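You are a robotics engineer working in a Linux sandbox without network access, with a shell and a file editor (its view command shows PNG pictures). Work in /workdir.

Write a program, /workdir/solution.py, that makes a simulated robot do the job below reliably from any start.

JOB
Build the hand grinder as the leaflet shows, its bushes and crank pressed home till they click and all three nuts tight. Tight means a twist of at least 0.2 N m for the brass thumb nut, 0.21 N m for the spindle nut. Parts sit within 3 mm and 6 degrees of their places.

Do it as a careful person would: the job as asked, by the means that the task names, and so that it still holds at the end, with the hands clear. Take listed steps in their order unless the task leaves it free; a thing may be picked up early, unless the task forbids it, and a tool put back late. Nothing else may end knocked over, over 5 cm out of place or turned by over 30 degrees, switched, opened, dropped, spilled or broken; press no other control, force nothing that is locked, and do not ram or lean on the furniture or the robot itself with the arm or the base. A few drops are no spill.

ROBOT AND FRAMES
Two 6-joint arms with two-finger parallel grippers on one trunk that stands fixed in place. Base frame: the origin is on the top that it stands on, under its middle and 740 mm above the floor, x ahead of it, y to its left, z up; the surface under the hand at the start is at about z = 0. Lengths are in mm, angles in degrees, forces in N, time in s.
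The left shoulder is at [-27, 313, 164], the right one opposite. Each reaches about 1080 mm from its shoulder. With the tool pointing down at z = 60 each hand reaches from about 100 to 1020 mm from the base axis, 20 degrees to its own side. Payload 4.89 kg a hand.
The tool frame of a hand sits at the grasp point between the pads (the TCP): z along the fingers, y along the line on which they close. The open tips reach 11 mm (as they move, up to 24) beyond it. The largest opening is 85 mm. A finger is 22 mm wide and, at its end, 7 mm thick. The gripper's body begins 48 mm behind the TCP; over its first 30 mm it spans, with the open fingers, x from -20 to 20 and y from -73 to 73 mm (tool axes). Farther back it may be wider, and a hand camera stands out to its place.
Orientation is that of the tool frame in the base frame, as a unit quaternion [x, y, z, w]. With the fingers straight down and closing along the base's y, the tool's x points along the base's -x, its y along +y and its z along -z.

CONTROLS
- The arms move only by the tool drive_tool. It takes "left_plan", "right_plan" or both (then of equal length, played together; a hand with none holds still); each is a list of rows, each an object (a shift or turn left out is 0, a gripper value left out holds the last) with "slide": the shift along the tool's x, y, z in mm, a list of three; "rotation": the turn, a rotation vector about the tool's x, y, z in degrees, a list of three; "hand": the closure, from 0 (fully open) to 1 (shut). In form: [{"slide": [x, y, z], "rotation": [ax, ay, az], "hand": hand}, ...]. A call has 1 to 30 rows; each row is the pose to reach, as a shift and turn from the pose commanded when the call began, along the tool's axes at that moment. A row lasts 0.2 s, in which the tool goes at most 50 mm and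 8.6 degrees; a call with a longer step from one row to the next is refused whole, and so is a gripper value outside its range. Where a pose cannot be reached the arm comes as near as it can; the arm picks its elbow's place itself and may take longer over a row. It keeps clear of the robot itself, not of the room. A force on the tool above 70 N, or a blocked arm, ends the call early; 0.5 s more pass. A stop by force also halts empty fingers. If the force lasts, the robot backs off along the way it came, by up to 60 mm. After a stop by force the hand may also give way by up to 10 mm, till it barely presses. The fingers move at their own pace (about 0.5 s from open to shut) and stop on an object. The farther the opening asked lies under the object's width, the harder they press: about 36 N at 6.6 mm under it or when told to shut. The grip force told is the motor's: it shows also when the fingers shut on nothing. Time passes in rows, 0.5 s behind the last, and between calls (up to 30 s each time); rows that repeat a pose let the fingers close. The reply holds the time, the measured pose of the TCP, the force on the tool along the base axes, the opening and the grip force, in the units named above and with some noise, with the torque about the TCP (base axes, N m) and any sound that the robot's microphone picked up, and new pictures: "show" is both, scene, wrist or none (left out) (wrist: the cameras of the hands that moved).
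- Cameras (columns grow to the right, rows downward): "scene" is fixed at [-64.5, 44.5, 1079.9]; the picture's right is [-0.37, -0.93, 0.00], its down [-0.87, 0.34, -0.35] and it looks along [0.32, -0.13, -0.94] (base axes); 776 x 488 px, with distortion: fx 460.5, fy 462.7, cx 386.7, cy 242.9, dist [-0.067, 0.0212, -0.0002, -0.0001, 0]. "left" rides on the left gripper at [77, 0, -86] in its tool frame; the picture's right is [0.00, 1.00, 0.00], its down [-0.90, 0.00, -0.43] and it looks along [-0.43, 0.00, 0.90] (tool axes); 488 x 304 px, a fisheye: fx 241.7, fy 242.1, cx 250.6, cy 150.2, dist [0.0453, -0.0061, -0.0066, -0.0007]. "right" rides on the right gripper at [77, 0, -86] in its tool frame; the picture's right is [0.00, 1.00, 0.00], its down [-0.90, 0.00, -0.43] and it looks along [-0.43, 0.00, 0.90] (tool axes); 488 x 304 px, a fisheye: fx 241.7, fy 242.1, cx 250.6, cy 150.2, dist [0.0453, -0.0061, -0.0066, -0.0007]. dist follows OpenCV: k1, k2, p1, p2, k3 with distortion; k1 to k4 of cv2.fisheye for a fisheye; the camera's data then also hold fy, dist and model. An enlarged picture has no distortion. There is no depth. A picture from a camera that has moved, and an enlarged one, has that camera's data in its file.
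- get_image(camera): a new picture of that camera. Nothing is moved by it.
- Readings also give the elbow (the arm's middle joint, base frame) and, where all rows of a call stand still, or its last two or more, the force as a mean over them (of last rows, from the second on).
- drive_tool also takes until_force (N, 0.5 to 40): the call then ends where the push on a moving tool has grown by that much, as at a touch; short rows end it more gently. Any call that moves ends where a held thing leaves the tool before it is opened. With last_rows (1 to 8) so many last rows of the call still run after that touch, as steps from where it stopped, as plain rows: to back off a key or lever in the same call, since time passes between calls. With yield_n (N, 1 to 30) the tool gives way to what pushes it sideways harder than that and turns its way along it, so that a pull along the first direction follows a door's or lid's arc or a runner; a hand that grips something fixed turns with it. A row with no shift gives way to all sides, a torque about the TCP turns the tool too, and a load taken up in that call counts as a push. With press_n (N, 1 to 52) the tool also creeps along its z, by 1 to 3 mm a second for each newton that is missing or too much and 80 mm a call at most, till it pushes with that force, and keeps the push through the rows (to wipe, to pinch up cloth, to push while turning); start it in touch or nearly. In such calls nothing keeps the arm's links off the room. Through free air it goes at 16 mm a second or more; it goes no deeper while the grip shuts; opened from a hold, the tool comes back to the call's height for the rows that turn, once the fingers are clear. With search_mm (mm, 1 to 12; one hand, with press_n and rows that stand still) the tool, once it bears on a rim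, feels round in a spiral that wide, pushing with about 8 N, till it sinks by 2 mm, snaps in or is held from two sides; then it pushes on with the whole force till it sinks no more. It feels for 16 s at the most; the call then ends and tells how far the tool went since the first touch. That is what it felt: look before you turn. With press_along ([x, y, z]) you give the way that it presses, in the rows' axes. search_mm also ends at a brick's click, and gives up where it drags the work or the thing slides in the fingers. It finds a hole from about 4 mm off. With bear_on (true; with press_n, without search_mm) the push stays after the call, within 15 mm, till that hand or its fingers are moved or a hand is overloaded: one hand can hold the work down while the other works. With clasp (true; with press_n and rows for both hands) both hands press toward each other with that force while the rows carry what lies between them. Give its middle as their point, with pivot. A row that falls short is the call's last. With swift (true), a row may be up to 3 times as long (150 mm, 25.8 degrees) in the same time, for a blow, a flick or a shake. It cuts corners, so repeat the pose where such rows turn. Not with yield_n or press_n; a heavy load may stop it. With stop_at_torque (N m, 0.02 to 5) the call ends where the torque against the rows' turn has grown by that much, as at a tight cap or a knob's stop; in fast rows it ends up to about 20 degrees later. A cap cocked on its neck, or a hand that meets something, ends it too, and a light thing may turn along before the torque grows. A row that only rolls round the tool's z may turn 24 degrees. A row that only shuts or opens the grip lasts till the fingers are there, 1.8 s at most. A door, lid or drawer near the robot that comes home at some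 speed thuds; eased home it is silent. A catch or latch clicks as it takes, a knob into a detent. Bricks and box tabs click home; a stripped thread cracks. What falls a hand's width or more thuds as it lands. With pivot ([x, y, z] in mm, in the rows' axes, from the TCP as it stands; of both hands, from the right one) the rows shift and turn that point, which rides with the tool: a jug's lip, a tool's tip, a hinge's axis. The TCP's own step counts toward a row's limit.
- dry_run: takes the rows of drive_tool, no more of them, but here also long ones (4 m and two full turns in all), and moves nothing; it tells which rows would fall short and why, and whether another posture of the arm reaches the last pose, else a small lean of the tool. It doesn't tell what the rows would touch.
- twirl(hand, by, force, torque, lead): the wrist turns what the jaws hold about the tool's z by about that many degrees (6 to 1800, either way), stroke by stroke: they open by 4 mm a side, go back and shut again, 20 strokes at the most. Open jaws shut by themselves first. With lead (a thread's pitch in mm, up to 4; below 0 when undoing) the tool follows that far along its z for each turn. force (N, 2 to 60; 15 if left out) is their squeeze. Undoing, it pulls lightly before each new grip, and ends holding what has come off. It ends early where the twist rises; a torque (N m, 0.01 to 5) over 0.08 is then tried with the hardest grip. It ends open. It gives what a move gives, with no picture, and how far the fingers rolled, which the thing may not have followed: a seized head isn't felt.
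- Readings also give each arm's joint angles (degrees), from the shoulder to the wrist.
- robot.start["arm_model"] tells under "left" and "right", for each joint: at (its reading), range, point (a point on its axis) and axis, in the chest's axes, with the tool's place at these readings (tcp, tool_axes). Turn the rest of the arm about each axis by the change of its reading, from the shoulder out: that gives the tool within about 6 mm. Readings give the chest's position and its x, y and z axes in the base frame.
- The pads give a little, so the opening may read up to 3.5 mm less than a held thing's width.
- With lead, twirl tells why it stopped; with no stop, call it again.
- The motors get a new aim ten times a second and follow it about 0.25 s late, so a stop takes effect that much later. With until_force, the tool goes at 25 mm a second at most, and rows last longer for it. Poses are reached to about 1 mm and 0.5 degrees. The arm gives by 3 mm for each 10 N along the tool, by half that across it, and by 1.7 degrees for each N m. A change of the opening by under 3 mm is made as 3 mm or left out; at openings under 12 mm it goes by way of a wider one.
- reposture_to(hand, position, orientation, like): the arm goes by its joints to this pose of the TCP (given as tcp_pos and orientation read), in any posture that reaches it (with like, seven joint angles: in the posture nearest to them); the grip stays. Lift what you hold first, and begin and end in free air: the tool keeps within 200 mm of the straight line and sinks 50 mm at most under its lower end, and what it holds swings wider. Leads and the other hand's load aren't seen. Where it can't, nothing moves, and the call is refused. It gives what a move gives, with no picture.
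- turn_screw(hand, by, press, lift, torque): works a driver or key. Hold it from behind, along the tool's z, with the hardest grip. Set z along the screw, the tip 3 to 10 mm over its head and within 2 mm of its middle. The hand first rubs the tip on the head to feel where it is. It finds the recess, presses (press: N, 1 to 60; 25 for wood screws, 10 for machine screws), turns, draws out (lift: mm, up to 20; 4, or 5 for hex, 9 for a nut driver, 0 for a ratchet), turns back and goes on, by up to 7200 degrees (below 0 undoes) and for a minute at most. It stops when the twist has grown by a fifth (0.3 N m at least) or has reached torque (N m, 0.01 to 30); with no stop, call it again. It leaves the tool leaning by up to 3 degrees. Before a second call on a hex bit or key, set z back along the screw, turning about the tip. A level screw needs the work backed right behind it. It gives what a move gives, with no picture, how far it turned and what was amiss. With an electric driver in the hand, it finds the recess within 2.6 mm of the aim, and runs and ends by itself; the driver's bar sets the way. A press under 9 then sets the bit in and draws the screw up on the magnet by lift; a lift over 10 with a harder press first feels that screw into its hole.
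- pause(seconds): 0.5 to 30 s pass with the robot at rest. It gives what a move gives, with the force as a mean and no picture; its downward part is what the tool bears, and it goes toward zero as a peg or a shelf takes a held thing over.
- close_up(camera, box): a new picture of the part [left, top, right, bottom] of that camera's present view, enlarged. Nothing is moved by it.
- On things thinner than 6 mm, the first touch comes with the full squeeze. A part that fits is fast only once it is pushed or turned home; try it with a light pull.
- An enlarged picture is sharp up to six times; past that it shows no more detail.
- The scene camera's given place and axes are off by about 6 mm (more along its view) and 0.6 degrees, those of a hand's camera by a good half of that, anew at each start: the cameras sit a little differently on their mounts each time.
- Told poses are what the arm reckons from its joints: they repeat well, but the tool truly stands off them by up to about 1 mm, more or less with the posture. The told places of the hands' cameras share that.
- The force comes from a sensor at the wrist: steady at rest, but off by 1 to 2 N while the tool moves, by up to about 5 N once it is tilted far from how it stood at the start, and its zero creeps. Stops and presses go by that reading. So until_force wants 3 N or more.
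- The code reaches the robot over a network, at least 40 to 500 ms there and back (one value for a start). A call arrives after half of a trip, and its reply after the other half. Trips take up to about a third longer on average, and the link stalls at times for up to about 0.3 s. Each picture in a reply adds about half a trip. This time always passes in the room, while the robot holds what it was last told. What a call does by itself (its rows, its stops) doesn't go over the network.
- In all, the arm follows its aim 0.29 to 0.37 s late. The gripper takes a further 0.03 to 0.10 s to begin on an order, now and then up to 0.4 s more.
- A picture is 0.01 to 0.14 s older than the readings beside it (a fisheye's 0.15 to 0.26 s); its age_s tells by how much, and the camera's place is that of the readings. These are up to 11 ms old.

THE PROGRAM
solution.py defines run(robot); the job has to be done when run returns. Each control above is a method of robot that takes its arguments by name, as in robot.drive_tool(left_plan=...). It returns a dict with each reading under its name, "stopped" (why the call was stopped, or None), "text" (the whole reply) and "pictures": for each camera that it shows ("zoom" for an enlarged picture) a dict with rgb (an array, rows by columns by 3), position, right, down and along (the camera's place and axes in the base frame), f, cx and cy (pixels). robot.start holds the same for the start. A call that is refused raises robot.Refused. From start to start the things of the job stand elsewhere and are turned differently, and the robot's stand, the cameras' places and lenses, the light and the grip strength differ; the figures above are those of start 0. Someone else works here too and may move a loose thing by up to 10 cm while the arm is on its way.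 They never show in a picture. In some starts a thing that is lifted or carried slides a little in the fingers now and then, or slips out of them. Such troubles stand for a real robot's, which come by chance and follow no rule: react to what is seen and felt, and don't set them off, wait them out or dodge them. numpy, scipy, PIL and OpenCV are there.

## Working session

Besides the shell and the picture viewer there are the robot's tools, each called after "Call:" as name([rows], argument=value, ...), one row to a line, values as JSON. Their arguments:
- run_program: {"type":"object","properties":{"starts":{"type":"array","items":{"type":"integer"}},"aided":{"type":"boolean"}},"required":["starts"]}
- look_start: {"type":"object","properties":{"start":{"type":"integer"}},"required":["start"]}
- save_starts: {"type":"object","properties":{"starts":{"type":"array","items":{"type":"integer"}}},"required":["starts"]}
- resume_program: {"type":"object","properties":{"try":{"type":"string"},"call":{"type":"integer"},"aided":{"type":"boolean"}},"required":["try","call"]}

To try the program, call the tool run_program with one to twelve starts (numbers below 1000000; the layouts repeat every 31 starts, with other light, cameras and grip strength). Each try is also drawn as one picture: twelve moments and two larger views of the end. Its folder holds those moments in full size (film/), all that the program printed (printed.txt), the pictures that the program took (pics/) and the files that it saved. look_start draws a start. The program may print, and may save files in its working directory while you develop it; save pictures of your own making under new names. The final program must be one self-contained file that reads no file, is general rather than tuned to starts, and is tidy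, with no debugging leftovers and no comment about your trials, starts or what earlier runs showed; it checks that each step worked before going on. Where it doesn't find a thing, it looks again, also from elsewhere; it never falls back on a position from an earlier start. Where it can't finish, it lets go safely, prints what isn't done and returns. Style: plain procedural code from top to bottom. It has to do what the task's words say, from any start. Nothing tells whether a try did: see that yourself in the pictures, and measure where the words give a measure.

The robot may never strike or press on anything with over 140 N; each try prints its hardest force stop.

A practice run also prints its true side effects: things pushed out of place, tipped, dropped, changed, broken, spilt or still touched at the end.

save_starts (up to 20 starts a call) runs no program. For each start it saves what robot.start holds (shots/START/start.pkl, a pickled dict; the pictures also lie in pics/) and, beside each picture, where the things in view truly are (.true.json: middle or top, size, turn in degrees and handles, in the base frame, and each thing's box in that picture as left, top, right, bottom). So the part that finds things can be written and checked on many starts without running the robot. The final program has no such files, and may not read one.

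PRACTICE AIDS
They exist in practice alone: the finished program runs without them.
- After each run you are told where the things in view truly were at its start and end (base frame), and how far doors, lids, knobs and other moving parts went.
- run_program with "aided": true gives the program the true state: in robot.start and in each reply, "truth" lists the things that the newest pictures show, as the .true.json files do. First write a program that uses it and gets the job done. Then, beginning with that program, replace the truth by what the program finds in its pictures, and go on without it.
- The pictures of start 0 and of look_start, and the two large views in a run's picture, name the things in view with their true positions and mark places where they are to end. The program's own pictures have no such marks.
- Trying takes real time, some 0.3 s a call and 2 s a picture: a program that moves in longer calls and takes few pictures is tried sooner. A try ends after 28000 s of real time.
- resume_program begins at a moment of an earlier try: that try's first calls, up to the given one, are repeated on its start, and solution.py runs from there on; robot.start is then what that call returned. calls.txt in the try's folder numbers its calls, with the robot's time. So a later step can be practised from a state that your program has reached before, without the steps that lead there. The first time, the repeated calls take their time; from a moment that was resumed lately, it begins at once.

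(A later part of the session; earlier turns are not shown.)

```bash
cd /workdir; cat dev/lib.py dev/aid.py dev/exp1.py solution.py
```

```text
import glob,sys,pickle,time,os
_src=''.join(open(f).read() for f in sorted(glob.glob('/workdir/src/*.py')))
open('/workdir/tmp/main.py','w').write(_src)
exec(compile(_src,'/workdir/tmp/main.py','exec'))
np.set_printoptions(suppress=True,linewidth=200,precision=3)
def mkview(p,pose,tool=None,gap=85):
    rgb=p['rgb']
    log=cv2.GaussianBlur(rgb.astype(np.float32),(0,0),0.8)
    return {'rgb':rgb,'smooth':log,'pose':pose,'f':p['f'],'centre':np.array([p['cx'],p['cy']]),'faint':0.035,'blockers':[(hand_shape(gap),tool)] if tool is not None else [],'tool':tool}
def T_of(t,R):
    T=np.eye(4);T[:3,:3]=R;T[:3,3]=t;return T
def draw(view,items,scale=2,crop=None,gamma=0.7):
    im=cv2.resize((255*(view['rgb'][:,:,::-1]/255.)**gamma).astype(np.uint8),None,fx=scale,fy=scale,interpolation=cv2.INTER_CUBIC)
    allp=[]
    for shape,pose,others in items:
        pts,tan=edges(view,shape,pose,others)
        if not len(pts): continue
        px,n=pixels_and_normals(view,apply(pose,pts),tan@pose[:3,:3].T)
        off,tr=nearest_edges(view,px,n,1.2); allp.append(px)
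        for q,t in zip(px,tr):
            c=((q+.5)*scale-.5)
            cv2.circle(im,(int(c[0]*16),int(c[1]*16)),12,(0,255,255) if t>.4 else (255,0,255),-1,cv2.LINE_AA,4)
    if crop and allp:
        a=np.vstack(allp); c=((a.min(0)+a.max(0))/2*scale).astype(int); w=int((a.max(0)-a.min(0)).max()*scale/2)+20
        im=cv2.copyMakeBorder(im,w,w,w,w,0)[c[1]:c[1]+2*w,c[0]:c[0]+2*w]; im=cv2.resize(im,(crop,crop),interpolation=cv2.INTER_AREA)
    return im
def tile(ims,cols,name='/workdir/tmp/a.png'):
    H=max(i.shape[0] for i in ims);W=max(i.shape[1] for i in ims)
    ims=[cv2.copyMakeBorder(i,0,H-i.shape[0],0,W-i.shape[1],0) for i in ims]
    while len(ims)%cols: ims.append(ims[0]*0)
    cv2.imwrite(name,np.vstack([np.hstack(ims[i:i+cols]) for i in range(0,len(ims),cols)]))
"""Development helpers: truth-based things, checkpoints, tracing."""
import sys; sys.path.insert(0,'/workdir/dev')
import lib
from lib import *
NAMES={'grinder bed':'bed','bronze bush':'bush','pinion spindle':'pinion','double gear':'double gear','drive gear':'drive gear','spacer pillar':'pillar','bridge bar':'bridge','steel flange':'flange','small grindstone':'stone','tool rest':'tool rest','brass thumb nut':'thumb nut','spindle nut':'spindle nut','hand crank':'crank'}
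def true_pose(t):
    n=NAMES[t['name']]; c=np.array(t['centre'],float); z=t['foot_top_z'][0]
    off={'bed':(0,9,0),'crank':(-19,0,0)}.get(n,(0,0,0))
    return frame((c[0],c[1],z),(0,0,t['yaw']))@frame(off)
def from_truth(truth):
    for t in truth:
        if t['name'] in NAMES: THINGS.append(new_thing(NAMES[t['name']],true_pose(t)))
def named(n): return [t for t in THINGS if t['name']==n]
class Trace:
    def __init__(s,robot,verbose=True): s.r=robot; s.Refused=robot.Refused; s.start=robot.start; s.n=0; s.verbose=verbose; s.truth=robot.start.get('truth'); s.last=None
    def __getattr__(s,k):
        f=getattr(s.r,k)
        def g(**kw):
            r=f(**kw); s.n+=1; s.last=r
            if r.get('truth'): s.truth=r['truth']
            opts={a:b for a,b in kw.items() if not a.endswith('_plan')}
            extra=[l for l in r['text'].split('\n') if l and not l.startswith(('left','right','chest','t:','truth'))]
            if s.verbose and k not in('dry_run','close_up') and (opts or extra or s.verbose>1):
                h=kw.get('hand') or ('left' if 'left_plan' in kw else 'right')
                print(f"  #{s.n} {k} {opts} t={r.get('t')} p={r.get(h+'_tcp_pos')} F={r.get(h+'_wrist_force')} T={r.get(h+'_ft_torque')} gap={r.get(h+'_finger_gap')} g={r.get(h+'_grip_force')} {[e[:150] for e in extra]}")
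            return r
        return g
def save(robot,name):
    print(f'== checkpoint {name} after call {robot.n}')
    pickle.dump(({h:{k:v for k,v in a.items() if k!='cal'} for h,a in ARMS.items()},THINGS,robot.n),open(f'{name}.pkl','wb'))
def restore(robot,path):
    arms,things,*n=pickle.load(open(path,'rb')); robot.n=(n or [47])[0]; ARMS.clear(); ARMS.update(arms); THINGS[:]=things; take_readings(robot.start)
    for a in ARMS.values(): a.setdefault('aim',a['tool'])
def show(pose): return f"{np.round(pose[:3,3],2)} tilt {np.degrees(np.arccos(np.clip(pose[2,2],-1,1))):.2f} yaw {heading(pose[:2,0]):.2f}"
import sys; sys.path.insert(0,'/workdir/dev')
from aid import *
def snap(view,items,name):
    cv2.imwrite(name+'.png',draw(view,[(t['shape'],t['pose'],neighbours(t)) for t in items],1))
def pick1(robot,part,seat,yaws=range(0,360,15)):
    bed=named('bed')[0]; seats=[seat@frame(turn=(0,0,y)) for y in yaws]
    t0=time.process_time(); plan=plan_move(part,[bed['pose']@s for s in seats]); name=part['name']
    hand,g,width=plan['hand'],plan['grip'],plan['width']; arm=ARMS[hand]
    print('PICK',name,hand,round(plan['cost']),show(g),round(time.process_time()-t0,2))
    make_way(robot,hand,[part['pose'][:3,3],bed['pose'][:3,3]])
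    top=max(p['high'] for p in part['shape']); middle,radius=bulk(part)
    set_gap(robot,hand,width+16)
    low=hand_points(part['pose']@g,width)[:,2].min(); up=middle[2]+radius-low
    over=raised(part['pose']@g,up+25)
    A=raised(over,25)@frame((-65,0,0))
    views=[]
    for T in (A,over):
        if arm_room(hand,T)>0 and travel(robot,hand,T): views.append(look(robot,hand,middle,radius+10))
        else: print('no view')
    p0=part['pose']; s=measure(views,part,8,(4,4,.2,.01,.01,4 if name in GRIP_YAWS else .01))
    print(name,'from',show(p0),'to',show(part['pose']),'support',round(s,2))
    for i,v in enumerate(views): snap(v,[part],f'{robot.n}_{i}')
    goal=part['pose']@g
    go_straight(robot,hand,raised(goal,up+8))
    follow(robot,hand,line(arm['aim'],goal,5),until_force=8)
    set_gap(robot,hand,0,4)
    v=look(robot,hand,middle,radius+4); p0=part['pose']
    s=measure([v],part,0,(1,1,.1,.01,.01,2 if name in GRIP_YAWS else .01)); snap(v,[part],f'{robot.n}_g')
    print('gap',arm['gap'],arm['force'],'gripped',np.round((inverse(arm['tool'])@p0)[:3,3],2),np.round((inverse(arm['tool'])@part['pose'])[:3,3],2),round(s,2))
    arm['load']=(part,inverse(arm['tool'])@part['pose'])
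    go_straight(robot,hand,raised(arm['aim'],30),15)
    return hand,seats[plan['seat']]
def hover(robot,hand,seat,rise):
    arm=ARMS[hand]; part,held=arm['load']; bed=named('bed')[0]
    assert travel(robot,hand,raised(bed['pose']@seat@inverse(held),rise))
    middle,radius=bulk(part)
    v=look(robot,hand,(bed['pose']@seat)[:3,3],110); p0=bed['pose']
    s=measure([v],bed,0,(2,2,1,.01,.01,1)); print('bed',show(p0),'->',show(bed['pose']),round(s,2)); snap(v,[bed,part],f'{robot.n}_b')
    v=look(robot,hand,middle,radius+4); read_teeth([v],part,neighbours(part))
    P=fit([v],part['shape'],part['pose'],np.array([1,.5,1,1,2,1]),axes=arm['tool'][:3,:3],others=neighbours(part))
    print('held',np.round(held[:3,3],2),np.round((inverse(arm['tool'])@P)[:3,3],2),np.round(turn_of(inverse(part['pose'])@P),2),round(support(v,part['shape'],P),2)); snap(v,[part],f'{robot.n}_h')
    return bed['pose']@seat@inverse(held)
def build(part,seat):
    bed=named('bed')[0]
    for p in part['shape']:
        q=dict(p); q['at']=apply(seat,np.r_[p['at'],0])[:2]; q['low']+=seat[2,3]; q['high']+=seat[2,3]; q['phase']+=heading(seat[:2,0]); bed['shape'].append(q)
    bed.pop('ball',None); THINGS[:]=[t for t in THINGS if t is not part]
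def off(hand,goal): return np.round(ARMS[hand]['tool'][:3,3]-goal[:3,3],2)
def lower(robot,hand,goal,depth,force=8,below=2):
    go_straight(robot,hand,raised(goal,depth+4))
    r=follow(robot,hand,line(ARMS[hand]['aim'],raised(goal,-below),3),until_force=force); print('lowered',off(hand,goal),np.round(ARMS[hand]['force'],1)); return off(hand,goal)[2]
def release(robot,hand,seat,up):
    arm=ARMS[hand]; part=arm['load'][0]; arm['load']=None; set_gap(robot,hand,arm['gap']+7); build(part,seat); go_straight(robot,hand,raised(arm['aim'],up),15)
def press(robot,hand,spot,f=35):
    arm=ARMS[hand]; bed=named('bed')[0]; set_gap(robot,hand,0)
    tops=[pointing_down(apply(bed['pose'],spot)+(0,0,tip_reach(0)),y) for y in range(0,360,15)]
    top=min(tops,key=lambda T:stance_cost(hand,raised(T,4),0,standing())+effort(hand,T))
    assert travel(robot,hand,raised(top,7))
    r=drive(robot,hand,[{}]*10,press_n=f); print('pressed',off(hand,top))
    go_straight(robot,hand,raised(arm['aim'],50))
def true_of(robot,name): print([(t['centre'],t['yaw'],t['tilt'],t['foot_top_z']) for t in robot.truth if NAMES.get(t['name'])==name])
def mesh_error(robot,hand,seat,fixed_teeth,fixed_x,wheel_teeth,view=None):
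    arm=ARMS[hand]; part,held=arm['load']; bed=named('bed')[0]
    A=[p for p in bed['shape'] if p['teeth']==fixed_teeth and abs(p['at'][0]-fixed_x)<1][0]
    B=[p for p in part['shape'] if p['teeth']==wheel_teeth][0]
    th=heading(seat[:2,3]-A['at'])
    fa=(th-A['phase'])*A['teeth']/360; fb=(th+180-B['phase']-heading(seat[:2,0]))*B['teeth']/360
    return wrap(fa+fb-.5,1)*360/B['teeth']
def seat_in(robot,hand,goal,depth,force=6,wig=(4,8,4,0,-4,-8,-4,0,0,0),tol=1.2):
    h=lower(robot,hand,goal,depth,force,3)
    for i in range(4):
        if h<tol: break
        drive(robot,hand,[{'rotation':[0,0,a]} for a in wig],press_n=4+2*i); h=off(hand,goal)[2]; print('wiggled',off(hand,goal),np.round(ARMS[hand]['force'],1))
    return h
def prepare(robot):
    restore(robot,'/workdir/runs/011_start3/cal.pkl')
    for t in THINGS:
        if t['name'] in SHAPES: t['shape']=[dict(p) for p in SHAPES[t['name']]]; t.pop('ball',None)
    named('leaflet')[0]['pose']=frame((690,44,0))
    THINGS.append(new_thing('spindle nut',frame((164,-92,0)))); THINGS.append(new_thing('crank',frame((454.8,-402.6,22),(0,0,-93.4))))
    return named('bed')[0]
def first_half(robot):
    v=robot.verbose; robot.verbose=0
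    for x in (0,46,-46):
        hand,seat=pick(robot,named('bush')[-1],frame((x,0,15)))
        goal=hover(robot,hand,seat,24); lower(robot,hand,goal,14,10); release(robot,hand,seat,25); press(robot,hand,(x,0,37))
    hand,seat=pick(robot,named('pinion')[0],frame((46,0,20)))
    goal=hover(robot,hand,seat,27); seat_in(robot,hand,goal,17); release(robot,hand,seat,80)
    hand,seat=pick(robot,named('double gear')[0],frame((0,0,20)))
    goal=hover(robot,hand,seat,27); seat_in(robot,hand,goal,17,8); release(robot,hand,seat,80)
    for x in (92,-92):
        hand,seat=pick(robot,named('pillar')[-1],frame((x,0,14)))
        goal=hover(robot,hand,seat,93); seat_in(robot,hand,goal,83); release(robot,hand,seat,70)
    robot.verbose=v

def pick(robot,part,seat,yaws=range(0,360,15)):
    for k in range(3):
        hand,s=pick1(robot,part,seat,yaws); arm=ARMS[hand]; bed=named('bed')[0]
        if arm['gap']>3: travel(robot,hand,raised(bed['pose']@s@inverse(arm['load'][1]),100))
        if arm['gap']>3: return hand,s
        print('DROPPED',part['name']); arm['load']=None; go_straight(robot,hand,raised(arm['aim'],100)); robot.get_image(camera=hand)
        t=min([t for t in robot.truth if NAMES.get(t['name'])==part['name']],key=lambda t:size(t['centre'][:2]-part['pose'][:2,3])); print(t); assert t['tilt']<3
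        part['pose']=true_pose(t)
def tw(robot,hand,**kw):
    arm=ARMS[hand]; z=arm['tool'][2,3]; r=take_readings(robot.twirl(hand=hand,**kw)); arm['aim']=arm['tool']
    print('TWIRL',kw,'dz',round(arm['tool'][2,3]-z,2),'gap',arm['gap'],np.round(arm['force'],1),np.round(posture(hand,arm['tool'])[5]),[l for l in r['text'].split('\n') if l and not l.startswith(('left','right','chest','truth'))],[k for k in r if not k.startswith(('left','right','chest'))])
    robot.get_image(camera=hand); return r
import sys; sys.path.insert(0,'/workdir/dev')
from exp1 import *
def run(robot):
    robot=Trace(robot,0); wake(robot)
    from_truth(pickle.load(open('/workdir/runs/023_start8/survey.pkl','rb'))['truth'])
    THINGS.append(new_thing('crank',frame((370.6,-338,22),(0,0,-92)))); THINGS.append(new_thing('spindle nut',frame((248,-284,0))))
    THINGS.append(new_thing('wall',frame((800,0,0)),[bar(100,2000,0,1500,'pale')]))
    THINGS.append(new_thing('leaflet',frame((620,20,0)),[bar(100-16*k,225,44*k,44*k+44,'pale') for k in range(6)]))
    bed=named('bed')[0]
    for hand in SIDE:
        make_way(robot,hand,[bed['pose'][:3,3]]); print(calibrate(robot,hand,bed),show(bed['pose']))
    save(robot,'cal')
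    first_half(robot)
    hand,seat=pick(robot,named('drive gear')[0],frame((-46,0,20))); arm=ARMS[hand]; part=arm['load'][0]
    goal=hover(robot,hand,seat,35)
    seat_in(robot,hand,goal,17,8); release(robot,hand,seat,70)
    hand,seat=pick(robot,named('bridge')[0],frame((0,0,70)),(0,180))
    goal=hover(robot,hand,seat,71); seat_in(robot,hand,goal,61,wig=(0,)*8); release(robot,hand,seat,80)
    save(robot,'bridge')
    for x in (-92,92):
        hand,seat=pick(robot,named('thumb nut')[0],frame((x,0,81))); arm=ARMS[hand]
        goal=hover(robot,hand,seat,27); lower(robot,hand,goal,17,4); robot.get_image(camera=hand); true_of(robot,'thumb nut'); save(robot,'nut')
        for i in range(4):
            r=tw(robot,hand,by=1800,force=15,torque=0.3,lead=1.25); true_of(robot,'thumb nut')
        arm['load']=None; build(named('thumb nut')[0],seat); go_straight(robot,hand,raised(arm['aim'],70),15)
    for name,z,d in (('flange',82,49),('stone',90,41),('flange',106,25)):
        hand,seat=pick(robot,named(name)[0],frame((46,0,z)))
        goal=hover(robot,hand,seat,d+10); seat_in(robot,hand,goal,d); release(robot,hand,seat,70); robot.get_image(camera=hand); true_of(robot,name)
    robot.verbose=1
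    hand,seat=pick(robot,named('tool rest')[0],frame((46,-44,14)),(0,180))
    goal=hover(robot,hand,seat,57); seat_in(robot,hand,goal,47,wig=(0,)*8); release(robot,hand,seat,70); robot.get_image(camera=hand); true_of(robot,'tool rest')
    hand,seat=pick(robot,named('crank')[0],frame((-46,0,97)),(180,))
    goal=hover(robot,hand,seat,25); seat_in(robot,hand,goal,15); robot.get_image(camera=hand); true_of(robot,'crank');true_of(robot,'drive gear'); release(robot,hand,seat,70); press(robot,hand,(-46,0,118)); robot.get_image(camera=hand); true_of(robot,'crank')
    hand,seat=pick(robot,named('spindle nut')[0],frame((46,0,114))); arm=ARMS[hand]
    goal=hover(robot,hand,seat,27); lower(robot,hand,goal,17,4); robot.get_image(camera=hand); true_of(robot,'spindle nut'); save(robot,'snut')
    for i in range(4):
        r=tw(robot,hand,by=1800,force=15,torque=0.3,lead=1.25); true_of(robot,'spindle nut'); true_of(robot,'crank'); true_of(robot,'pinion')
    arm['load']=None; go_straight(robot,hand,raised(arm['aim'],70),15)
    print(' \n'*900)
```

View /workdir/start0/pics/000_scene.png

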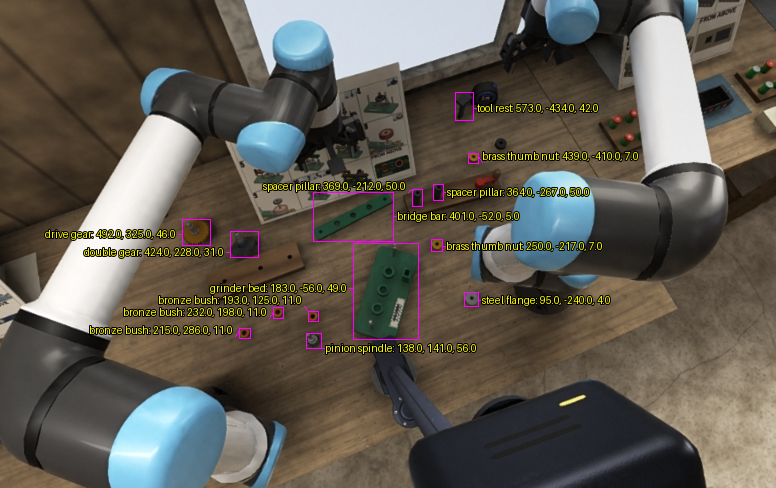

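Call:
run_program(starts=[8], aided=true)

```text
start 8: the program crashed; ended at 352 s after 250 calls; force stops 0; side effects: none; picture: runs/028_start8/film.png
truly, at the start (base frame, mm): grinder bed middle [257.0, -15.0, 49.0], turned -13.0 degrees; drive gear middle [539.0, 340.0, 46.0], turned -54.0 degrees; double gear middle [291.0, 293.0, 34.0], turned 83.0 degrees; pinion spindle middle [308.0, 191.0, 56.0], turned 35.0 degrees; spacer pillar middle [378.0, -168.0, 50.0], turned -92.0 degrees; spacer pillar middle [375.0, -223.0, 50.0], turned -92.0 degrees; bridge bar middle [442.0, 44.0, 5.0], turned -82.0 degrees; steel flange middle [132.0, 154.0, 4.0], turned 174.0 degrees; small grindstone middle [268.0, -399.0, 8.0], turned 34.0 degrees; steel flange middle [494.0, -321.0, 4.0], turned -144.0 degrees; tool rest middle [128.0, -125.0, 42.0], turned 179.0 degrees; bronze bush middle [152.0, 97.0, 11.0], turned 18.0 degrees; bronze bush middle [162.0, 274.0, 11.0], turned -35.0 degrees; bronze bush middle [315.0, 425.0, 11.0], turned -24.0 degrees; brass thumb nut middle [227.0, 93.0, 7.0], turned -117.0 degrees; brass thumb nut middle [72.0, -162.0, 7.0], turned 72.0 degrees
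truly, at the end (base frame, mm): grinder bed middle [257.0, -15.0, 49.0], turned -13.0 degrees; drive gear middle [475.0, 173.0, 27.0], turned -2.0 degrees; double gear middle [259.0, -6.0, 54.0], turned 63.0 degrees; pinion spindle middle [303.0, -17.0, 76.0], turned 15.0 degrees; spacer pillar middle [169.0, 15.0, 43.0], turned -43.0 degrees; spacer pillar middle [348.0, -27.0, 43.0], turned -118.0 degrees; bridge bar middle [442.0, 44.0, 5.0], turned -82.0 degrees; steel flange middle [132.0, 154.0, 4.0], turned 174.0 degrees; small grindstone middle [268.0, -399.0, 8.0], turned 34.0 degrees; steel flange middle [494.0, -321.0, 4.0], turned -144.0 degrees; tool rest middle [128.0, -125.0, 42.0], turned 179.0 degrees; bronze bush middle [214.0, 4.0, 27.0], turned 17.0 degrees; bronze bush middle [303.0, -17.0, 27.0], turned -72.0 degrees; brass thumb nut middle [227.0, 93.0, 7.0], turned -117.0 degrees; brass thumb nut middle [72.0, -162.0, 7.0], turned 72.0 degrees; spindle nut middle [248.0, -284.0, 8.0], turned -162.0 degrees
.     0.99] tilt 0.12 yaw -13.23 -> [258.9   -6.25   0.25] tilt 0.12 yaw -13.16 0.83
held [ 0.03  0.08 74.09] [-0.5   0.09 74.28] [-0.68 -0.22 -0.1 ] 0.84
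lowered [-0.17  0.09 10.76] [-1.5 -1.2 -1.9]
wiggled [0.13 0.09 4.56] [ 0.5  0.4 -2.9]
wiggled [ 0.43 -0.01  0.06] [-0.6  1.2  3.3]
PICK pillar right 36 [ 0.   -0.   54.41] tilt 180.00 yaw -30.00 2.6
pillar from [ 375. -223.   22.] tilt 0.00 yaw -92.00 to [ 375.81 -222.27   22.07] tilt 0.00 yaw -92.00 support 0.53
gap 18.1 [0.6 0.5 1.5] gripped [ 0.4   0.14 55.53] [ 0.55 -0.08 55.53] 0.56
bed [258.9   -6.25   0.25] tilt 0.12 yaw -13.16 -> [258.88  -6.08   2.43] tilt 0.12 yaw -13.14 0.54
held [ 0.55 -0.08 55.53] [ 0.37  0.04 55.28] [-0.07  0.4   0.  ] 0.56
lowered [ 0.17 -0.1  -1.08] [-0.4 -0.3  0.6]
PICK pillar right 35 [ 0.   -0.   54.41] tilt 180.00 yaw -75.00 2.55
pillar from [ 378. -168.   22.] tilt 0.00 yaw -92.00 to [ 377.99 -167.68   22.03] tilt 0.00 yaw -92.00 support 0.53
gap 17.0 [ 0.3 -0.6  1.1] gripped [ 0.31 -0.04 54.57] [ 0.33 -0.28 54.57] 0.49
bed [258.88  -6.08   2.43] tilt 0.12 yaw -13.14 -> [259.37  -5.86   4.09] tilt 0.12 yaw -12.96 0.77
held [ 0.33 -0.28 54.57] [ 0.07 -0.26 54.53] [ 0.26  0.06 -0.  ] 0.5
lowered [-0.37  0.36 -3.14] [-3.  -3.3  0.9]
PICK drive gear left 29 [-0.   -0.   75.49] tilt 180.00 yaw -120.00 0.8
drive gear from [539. 340.   0.] tilt 0.00 yaw -54.00 to [538.85 339.97  -0.07] tilt 0.00 yaw -54.00 support 0.85
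gap 14.1 [0.9 1.  0.9] gripped [ 0.75  0.19 75.66] [ 0.79  0.15 75.68] 0.79
DROPPED drive gear
{'name': 'drive gear', 'centre': [475.0, 173.0, 27.0], 'size': [67.0, 67.0, 92.0], 'yaw': -2.0, 'tilt': 120, 'foot_top_z': [-32.0, 85.0]}
Traceback (most recent call last):
  File "solution.py", line 14, in run
    hand,seat=pick(robot,named('drive gear')[0],frame((-46,0,20))); arm=ARMS[hand]; part=arm['load'][0]
              ~~~~^^^^^^^^^^^^^^^^^^^^^^^^^^^^^^^^^^^^^^^^^^^^^^^^
  File "/workdir/dev/exp1.py", line 102, in pick
    t=min([t for t in robot.truth if NAMES.get(t['name'])==part['name']],key=lambda t:size(t['centre'][:2]-part['pose'][:2,3])); print(t); assert t['tilt']<3
                                                                                                                                                  ^^^^^^^^^^^
AssertionError
```

```bash
cd /workdir; grep -v '^ *$' runs/028_start8/printed.txt | cut -c1-200 | head -70; tail -12 runs/028_start8/calls.txt | cut -c1-300
```

```text
True [258.94  -6.42   0.09] tilt 0.03 yaw -13.23
True [258.6   -6.56   4.54] tilt 0.12 yaw -13.13
== checkpoint cal after call 45
PICK bush left 66 [ 3.56  3.56 40.77] tilt 168.00 yaw -135.00 1.28
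bush from [315. 425.   0.] tilt 0.00 yaw -24.00 to [314.95 425.55   0.01] tilt 0.00 yaw -24.00 support 0.84
gap 21.8 [-0.3 -0.1  2. ] gripped [-3.75 -0.76 41.03] [-3.75 -0.78 41.02] 0.59
bed [258.6   -6.56   4.54] tilt 0.12 yaw -13.13 -> [258.26  -6.56   4.77] tilt 0.12 yaw -13.32 0.51
held [-3.75 -0.78 41.02] [-3.96 -0.71 41.01] [ 0.71 -0.16  0.01] 0.56
lowered [-0.07 -0.4   8.05] [-0.8 -2.2  0.2]
pressed [ 0.17  0.19 -3.98]
PICK bush right 69 [ 0.   -0.   39.02] tilt 180.00 yaw -75.00 1.73
no view
bush from [162. 274.   0.] tilt 0.00 yaw -35.00 to [162.85 277.03   0.07] tilt 0.00 yaw -35.00 support 0.69
gap 21.8 [0.5 0.4 0.3] gripped [ 0.98  0.01 39.13] [ 0.74 -0.09 39.13] 0.55
bed [258.26  -6.56   4.77] tilt 0.12 yaw -13.32 -> [258.64  -6.24   4.75] tilt 0.12 yaw -13.24 0.78
held [ 0.74 -0.09 39.13] [ 0.52 -0.04 38.88] [ 0.49  0.35 -0.  ] 0.64
lowered [1.23 0.69 8.52] [ 0.2  0.1 -1.3]
pressed [-0.19 -0.1  -3.27]
PICK bush left 62 [-0.    0.   39.02] tilt 180.00 yaw 105.00 1.63
bush from [152.  97.   0.] tilt 0.00 yaw 18.00 to [152.01  96.97  -0.07] tilt 0.00 yaw 18.00 support 0.85
gap 21.8 [ 0.2 -0.4  0.3] gripped [-0.43  0.73 39.17] [-0.28  0.56 39.18] 0.67
bed [258.64  -6.24   4.75] tilt 0.12 yaw -13.24 -> [258.46  -6.66   3.66] tilt 0.12 yaw -13.23 0.63
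held [-0.28  0.56 39.18] [-0.85  0.22 39.92] [-0.84  0.16 -0.  ] 0.83
lowered [ 0.51  0.36 -1.23] [0.6 0.8 3. ]
pressed [ 0.15  0.16 -3.07]
PICK pinion left 24 [-0.    0.   87.47] tilt 180.00 yaw 120.00 0.67
pinion from [308. 191.   0.] tilt 0.00 yaw 35.00 to [308.58 190.74  -0.08] tilt 0.00 yaw 35.00 support 0.76
gap 8.1 [0.2 0.  1.3] gripped [ 0.24 -0.41 87.78] [ 0.13 -0.04 87.81] 0.74
bed [258.46  -6.66   3.66] tilt 0.12 yaw -13.23 -> [258.63  -6.     0.99] tilt 0.12 yaw -13.23 0.83
held [ 0.13 -0.04 87.81] [-0.02 -0.06 87.99] [-0.05 -0.05  0.12] 0.76
lowered [ 0.53 -0.34 -1.01] [0.3 0.4 3.9]
PICK double gear left 26 [-0.    0.   74.49] tilt 180.00 yaw 105.00 0.67
double gear from [291. 293.   0.] tilt 0.00 yaw 83.00 to [291.18 292.84   0.22] tilt 0.00 yaw 83.00 support 0.74
gap 14.1 [0.3 0.4 0.3] gripped [-0.03 -0.35 74.08] [ 0.03  0.08 74.09] 0.8
bed [258.63  -6.     0.99] tilt 0.12 yaw -13.23 -> [258.9   -6.25   0.25] tilt 0.12 yaw -13.16 0.83
held [ 0.03  0.08 74.09] [-0.5   0.09 74.28] [-0.68 -0.22 -0.1 ] 0.84
lowered [-0.17  0.09 10.76] [-1.5 -1.2 -1.9]
wiggled [0.13 0.09 4.56] [ 0.5  0.4 -2.9]
wiggled [ 0.43 -0.01  0.06] [-0.6  1.2  3.3]
PICK pillar right 36 [ 0.   -0.   54.41] tilt 180.00 yaw -30.00 2.6
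pillar from [ 375. -223.   22.] tilt 0.00 yaw -92.00 to [ 375.81 -222.27   22.07] tilt 0.00 yaw -92.00 support 0.53
gap 18.1 [0.6 0.5 1.5] gripped [ 0.4   0.14 55.53] [ 0.55 -0.08 55.53] 0.56
bed [258.9   -6.25   0.25] tilt 0.12 yaw -13.16 -> [258.88  -6.08   2.43] tilt 0.12 yaw -13.14 0.54
held [ 0.55 -0.08 55.53] [ 0.37  0.04 55.28] [-0.07  0.4   0.  ] 0.56
lowered [ 0.17 -0.1  -1.08] [-0.4 -0.3  0.6]
PICK pillar right 35 [ 0.   -0.   54.41] tilt 180.00 yaw -75.00 2.55
pillar from [ 378. -168.   22.] tilt 0.00 yaw -92.00 to [ 377.99 -167.68   22.03] tilt 0.00 yaw -92.00 support 0.53
gap 17.0 [ 0.3 -0.6  1.1] gripped [ 0.31 -0.04 54.57] [ 0.33 -0.28 54.57] 0.49
bed [258.88  -6.08   2.43] tilt 0.12 yaw -13.14 -> [259.37  -5.86   4.09] tilt 0.12 yaw -12.96 0.77
held [ 0.33 -0.28 54.57] [ 0.07 -0.26 54.53] [ 0.26  0.06 -0.  ] 0.5
lowered [-0.37  0.36 -3.14] [-3.  -3.3  0.9]
PICK drive gear left 29 [-0.   -0.   75.49] tilt 180.00 yaw -120.00 0.8
drive gear from [539. 340.   0.] tilt 0.00 yaw -54.00 to [538.85 339.97  -0.07] tilt 0.00 yaw -54.00 support 0.85
gap 14.1 [0.9 1.  0.9] gripped [ 0.75  0.19 75.66] [ 0.79  0.15 75.68] 0.79
DROPPED drive gear
{'name': 'drive gear', 'centre': [475.0, 173.0, 27.0], 'size': [67.0, 67.0, 92.0], 'yaw': -2.0, 'tilt': 120, 'foot_top_z': [-32.0, 85.0]}
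Traceback (most recent call last):
  File "solution.py", line 14, in run
    hand,seat=pick(robot,named('drive gear')[0],frame((-46,0,20))); arm=ARMS[hand]; part=arm['load'][0]
              ~~~~^^^^^^^^^^^^^^^^^^^^^^^^^^^^^^^^^^^^^^^^^^^^^^^^
  File "/workdir/dev/exp1.py", line 102, in pick
    t=min([t for t in robot.truth if NAMES.get(t['name'])==part['name']],key=lambda t:size(t['centre'][:2]-part['pose'][:2,3])); print(t); assert t['tilt']<3
                                                                                                                                                  ^^^^^^^^^^^
AssertionError
239 337.0 s drive_tool
240 338.3 s drive_tool
241 338.4 s close_up
242 339.9 s drive_tool
243 343.8 s drive_tool
244 345.6 s drive_tool
245 345.8 s close_up
246 347.4 s drive_tool
247 347.7 s dry_run
248 349.7 s drive_tool
249 351.4 s drive_tool
250 351.6 s get_image
```

View /workdir/runs/028_start8/film.png

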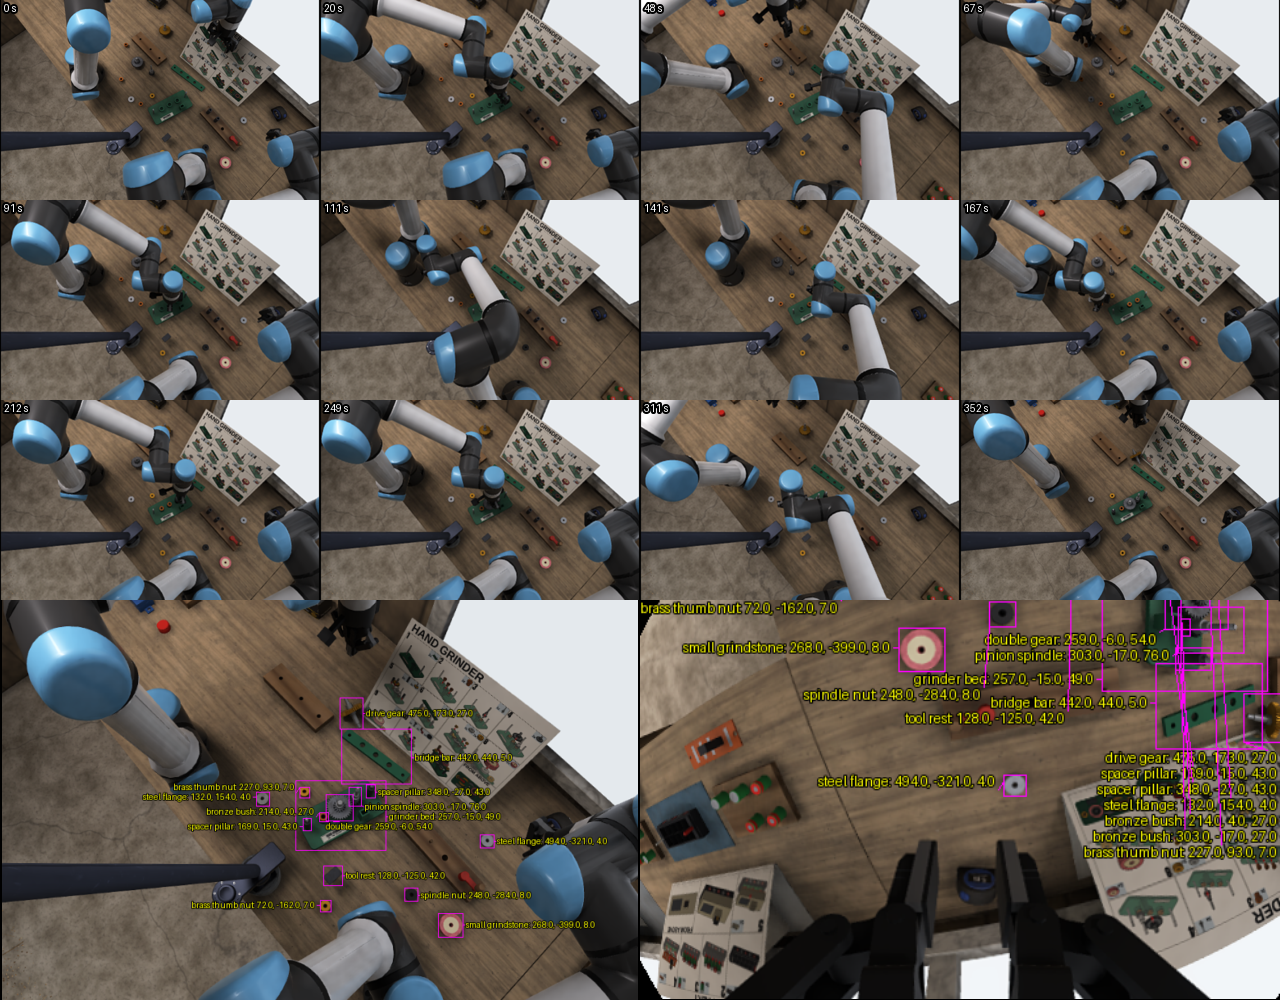

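Call:
run_program(starts=[39,70], aided=true)

```text
start 39: the program crashed; ended at 266 s after 199 calls; force stops 0; side effects: none; picture: runs/029_start39/film.png
truly, at the start (base frame, mm): grinder bed middle [257.0, -15.0, 49.0], turned -13.0 degrees; drive gear middle [539.0, 340.0, 46.0], turned -54.0 degrees; double gear middle [291.0, 293.0, 34.0], turned 83.0 degrees; pinion spindle middle [308.0, 191.0, 56.0], turned 35.0 degrees; spacer pillar middle [378.0, -168.0, 50.0], turned -92.0 degrees; spacer pillar middle [375.0, -223.0, 50.0], turned -92.0 degrees; bridge bar middle [442.0, 44.0, 5.0], turned -82.0 degrees; steel flange middle [132.0, 154.0, 4.0], turned 174.0 degrees; small grindstone middle [268.0, -399.0, 8.0], turned 34.0 degrees; steel flange middle [494.0, -321.0, 4.0], turned -144.0 degrees; bronze bush middle [152.0, 97.0, 11.0], turned 18.0 degrees; bronze bush middle [162.0, 274.0, 11.0], turned -35.0 degrees; bronze bush middle [315.0, 425.0, 11.0], turned -24.0 degrees; brass thumb nut middle [227.0, 93.0, 7.0], turned -117.0 degrees; brass thumb nut middle [72.0, -162.0, 7.0], turned 72.0 degrees; spindle nut middle [248.0, -284.0, 8.0], turned -162.0 degrees
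truly, at the end (base frame, mm): grinder bed middle [257.0, -15.0, 49.0], turned -13.0 degrees; drive gear middle [539.0, 340.0, 46.0], turned -54.0 degrees; double gear middle [259.0, -7.0, 54.0], turned 63.0 degrees; pinion spindle middle [303.0, -17.0, 76.0], turned 16.0 degrees; spacer pillar middle [378.0, -168.0, 50.0], turned -92.0 degrees; spacer pillar middle [448.0, -135.0, 9.0], turned -39.0 degrees; bridge bar middle [442.0, 44.0, 5.0], turned -82.0 degrees; steel flange middle [132.0, 154.0, 4.0], turned 174.0 degrees; small grindstone middle [268.0, -399.0, 8.0], turned 34.0 degrees; steel flange middle [494.0, -321.0, 4.0], turned -144.0 degrees; tool rest middle [128.0, -125.0, 42.0], turned 179.0 degrees; bronze bush middle [214.0, 4.0, 27.0], turned 17.0 degrees; bronze bush middle [303.0, -17.0, 27.0], turned -73.0 degrees; bronze bush middle [259.0, -7.0, 27.0], turned -89.0 degrees; brass thumb nut middle [227.0, 93.0, 7.0], turned -117.0 degrees; brass thumb nut middle [72.0, -162.0, 7.0], turned 72.0 degrees
 tilt 0.04 yaw -13.01 0.76
held [ 0.14  0.25 38.6 ] [-0.25  0.03 38.77] [-0.99 -0.34 -0.  ] 0.88
lowered [0.11 0.13 2.06] [1.2 0.2 1.2]
pressed [ 0.07 -0.08  0.64]
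PICK pinion left 24 [-0.    0.   87.47] tilt 180.00 yaw 120.00 0.8
pinion from [308. 191.   0.] tilt 0.00 yaw 35.00 to [308.37 190.51   0.07] tilt 0.00 yaw 35.00 support 0.72
gap 8.1 [0.  0.2 1.1] gripped [-0.73  0.05 87.43] [-0.59  0.1  87.47] 0.7
bed [258.53  -6.49  -0.07] tilt 0.04 yaw -13.01 -> [258.56  -6.45  -0.02] tilt 0.04 yaw -13.16 0.77
held [-0.59  0.1  87.47] [-0.85  0.27 87.85] [-0.01 -0.15  0.17] 0.72
lowered [ 0.25 -0.14  0.16] [0.  0.2 1. ]
PICK double gear left 26 [-0.    0.   74.49] tilt 180.00 yaw 105.00 0.89
double gear from [291. 293.   0.] tilt 0.00 yaw 83.00 to [291.19 292.71  -0.02] tilt 0.00 yaw 83.00 support 0.72
gap 14.1 [0.  0.3 0.8] gripped [ 0.14 -0.22 74.82] [ 0.07 -0.02 74.82] 0.77
bed [258.56  -6.45  -0.02] tilt 0.04 yaw -13.16 -> [258.55  -6.59   0.11] tilt 0.04 yaw -13.23 0.78
held [ 0.07 -0.02 74.82] [-0.27 -0.   74.66] [-0.66 -0.29 -0.06] 0.8
lowered [-0.92  0.08 10.27] [-1.1 -0.4 -2.4]
wiggled [-0.32  0.38  4.27] [-0.2 -0.3 -2.7]
wiggled [ 0.08 -0.02  0.27] [-0.5 -0.1  3.4]
PICK pillar right 36 [ 0.   -0.   54.41] tilt 180.00 yaw -30.00 3.25
pillar from [ 375. -223.   22.] tilt 0.00 yaw -92.00 to [ 375.71 -223.55   21.74] tilt 0.00 yaw -92.00 support 0.84
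gap 18.0 [ 0.  -0.2  0.1] gripped [ 0.56 -0.25 54.66] [ 0.32 -0.12 54.67] 0.8
DROPPED pillar
{'name': 'spacer pillar', 'centre': [448.0, -135.0, 9.0], 'size': [18.0, 18.0, 56.0], 'yaw': -39.0, 'tilt': 90, 'foot_top_z': [0.0, 19.0]}
Traceback (most recent call last):
  File "solution.py", line 13, in run
    first_half(robot)
    ~~~~~~~~~~^^^^^^^
  File "/workdir/dev/exp1.py", line 92, in first_half
    hand,seat=pick(robot,named('pillar')[-1],frame((x,0,14)))
              ~~~~^^^^^^^^^^^^^^^^^^^^^^^^^^^^^^^^^^^^^^^^^^^
  File "/workdir/dev/exp1.py", line 102, in pick
    t=min([t for t in robot.truth if NAMES.get(t['name'])==part['name']],key=lambda t:size(t['centre'][:2]-part['pose'][:2,3])); print(t); assert t['tilt']<3
                                                                                                                                                  ^^^^^^^^^^^
AssertionError

start 70: the program crashed; ended at 868 s after 369 calls; force stops 0; side effects: none; picture: runs/029_start70/film.png
truly, at the start (base frame, mm): grinder bed middle [257.0, -15.0, 49.0], turned -13.0 degrees; drive gear middle [539.0, 340.0, 46.0], turned -54.0 degrees; double gear middle [291.0, 293.0, 34.0], turned 83.0 degrees; pinion spindle middle [308.0, 191.0, 56.0], turned 35.0 degrees; spacer pillar middle [378.0, -168.0, 50.0], turned -92.0 degrees; spacer pillar middle [375.0, -223.0, 50.0], turned -92.0 degrees; bridge bar middle [442.0, 44.0, 5.0], turned -82.0 degrees; steel flange middle [132.0, 154.0, 4.0], turned 174.0 degrees; small grindstone middle [268.0, -399.0, 8.0], turned 34.0 degrees; steel flange middle [494.0, -321.0, 4.0], turned -144.0 degrees; tool rest middle [128.0, -125.0, 42.0], turned 179.0 degrees; bronze bush middle [152.0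, 97.0, 11.0], turned 18.0 degrees; bronze bush middle [162.0, 274.0, 11.0], turned -35.0 degrees; bronze bush middle [315.0, 425.0, 11.0], turned -24.0 degrees; brass thumb nut middle [227.0, 93.0, 7.0], turned -117.0 degrees; brass thumb nut middle [72.0, -162.0, 7.0], turned 72.0 degrees
truly, at the end (base frame, mm): grinder bed middle [252.0, -11.0, 49.0], turned -12.0 degrees; drive gear middle [210.0, 8.0, 66.0], turned -68.0 degrees; double gear middle [254.0, -2.0, 54.0], turned 63.0 degrees; pinion spindle middle [299.0, -12.0, 76.0], turned 22.0 degrees; spacer pillar middle [344.0, -22.0, 43.0], turned -124.0 degrees; bridge bar middle [254.0, -2.0, 76.0], turned -13.0 degrees; steel flange middle [132.0, 154.0, 4.0], turned 174.0 degrees; small grindstone middle [268.0, -399.0, 8.0], turned 34.0 degrees; steel flange middle [494.0, -321.0, 4.0], turned -144.0 degrees; tool rest middle [128.0, -125.0, 42.0], turned 179.0 degrees; brass thumb nut middle [164.0, 17.0, 88.0], turned -133.0 degrees; brass thumb nut middle [344.0, -22.0, 88.0], turned 137.0 degrees; spindle nut middle [248.0, -284.0, 8.0], turned -162.0 degrees; hand crank middle [370.0, -357.0, 50.0], turned 88.0 degrees; regulator knob middle [255.0, 795.0, 10.0], turned -90.0 degrees
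.3, 'lead': 1.25} dz -3.5 gap 40.6 [-0.1 -0.4  0.1] -151.0 ['t: 705.6', 'fingers rolled: 1050.0', 'strokes: 7'] ['stopped', 'text', 't', 'fingers rolled', 'strokes', 'truth', 'pictures']
[([169.0, 16.0, 88.0], -135.0, 0, [81.0, 95.0]), ([348.0, -27.0, 92.0], -164.0, 0, [85.0, 99.0])]
TWIRL {'by': 1800, 'force': 15, 'torque': 0.3, 'lead': 1.25} dz -3.8 gap 40.6 [ 0.  -0.3  0.3] -150.0 ['t: 766.5', 'fingers rolled: 900.0', 'strokes: 6'] ['stopped', 'text', 't', 'fingers rolled', 'strokes', 'truth', 'pictures']
[([169.0, 16.0, 88.0], -135.0, 0, [81.0, 95.0]), ([348.0, -27.0, 89.0], 16.0, 0, [82.0, 96.0])]
TWIRL {'by': 1800, 'force': 15, 'torque': 0.3, 'lead': 1.25} dz -0.5 gap 84.8 [ 0.  -0.7  0.3] 18.0 ['t: 839.4', 'fingers rolled: 227.0', 'strokes: 4', 'stopped: the twist at the wrist rose to the torque asked for'] ['stopped', 'text', 't', 'fingers rolled', 'strokes', 'truth', 'pictures']
[([164.0, 17.0, 88.0], -133.0, 0, [81.0, 95.0]), ([344.0, -22.0, 88.0], 140.0, 0, [81.0, 95.0])]
TWIRL {'by': 1800, 'force': 15, 'torque': 0.3, 'lead': 1.25} dz 0.1 gap 39.7 [-0.1 -0.6  0.6] 14.0 ['t: 851.7', 'fingers rolled: 0.0', 'strokes: 2', 'stopped: the twist at the wrist rose to the torque asked for'] ['stopped', 'text', 't', 'fingers rolled', 'strokes', 'truth', 'pictures']
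[([164.0, 17.0, 88.0], -133.0, 0, [81.0, 95.0]), ([344.0, -22.0, 88.0], 137.0, 0, [81.0, 95.0])]
PICK flange right 44 [ 0.    0.   24.58] tilt 180.00 yaw 75.00 1.87
no view
no view
Traceback (most recent call last):
  File "solution.py", line 27, in run
    hand,seat=pick(robot,named(name)[0],frame((46,0,z)))
              ~~~~^^^^^^^^^^^^^^^^^^^^^^^^^^^^^^^^^^^^^^
  File "/workdir/dev/exp1.py", line 98, in pick
    hand,s=pick1(robot,part,seat,yaws); arm=ARMS[hand]; bed=named('bed')[0]
           ~~~~~^^^^^^^^^^^^^^^^^^^^^^
  File "/workdir/dev/exp1.py", line 20, in pick1
    p0=part['pose']; s=measure(views,part,8,(4,4,.2,.01,.01,4 if name in GRIP_YAWS else .01))
                       ~~~~~~~^^^^^^^^^^^^^^^^^^^^^^^^^^^^^^^^^^^^^^^^^^^^^^^^^^^^^^^^^^^^^^^
  File "/workdir/tmp/main.py", line 755, in measure
    thing["pose"] = slide_to_edges(views[0], shape, thing["pose"], np.eye(3)[:2], reach, others)
                                   ~~~~~^^^
IndexError: list index out of range
```

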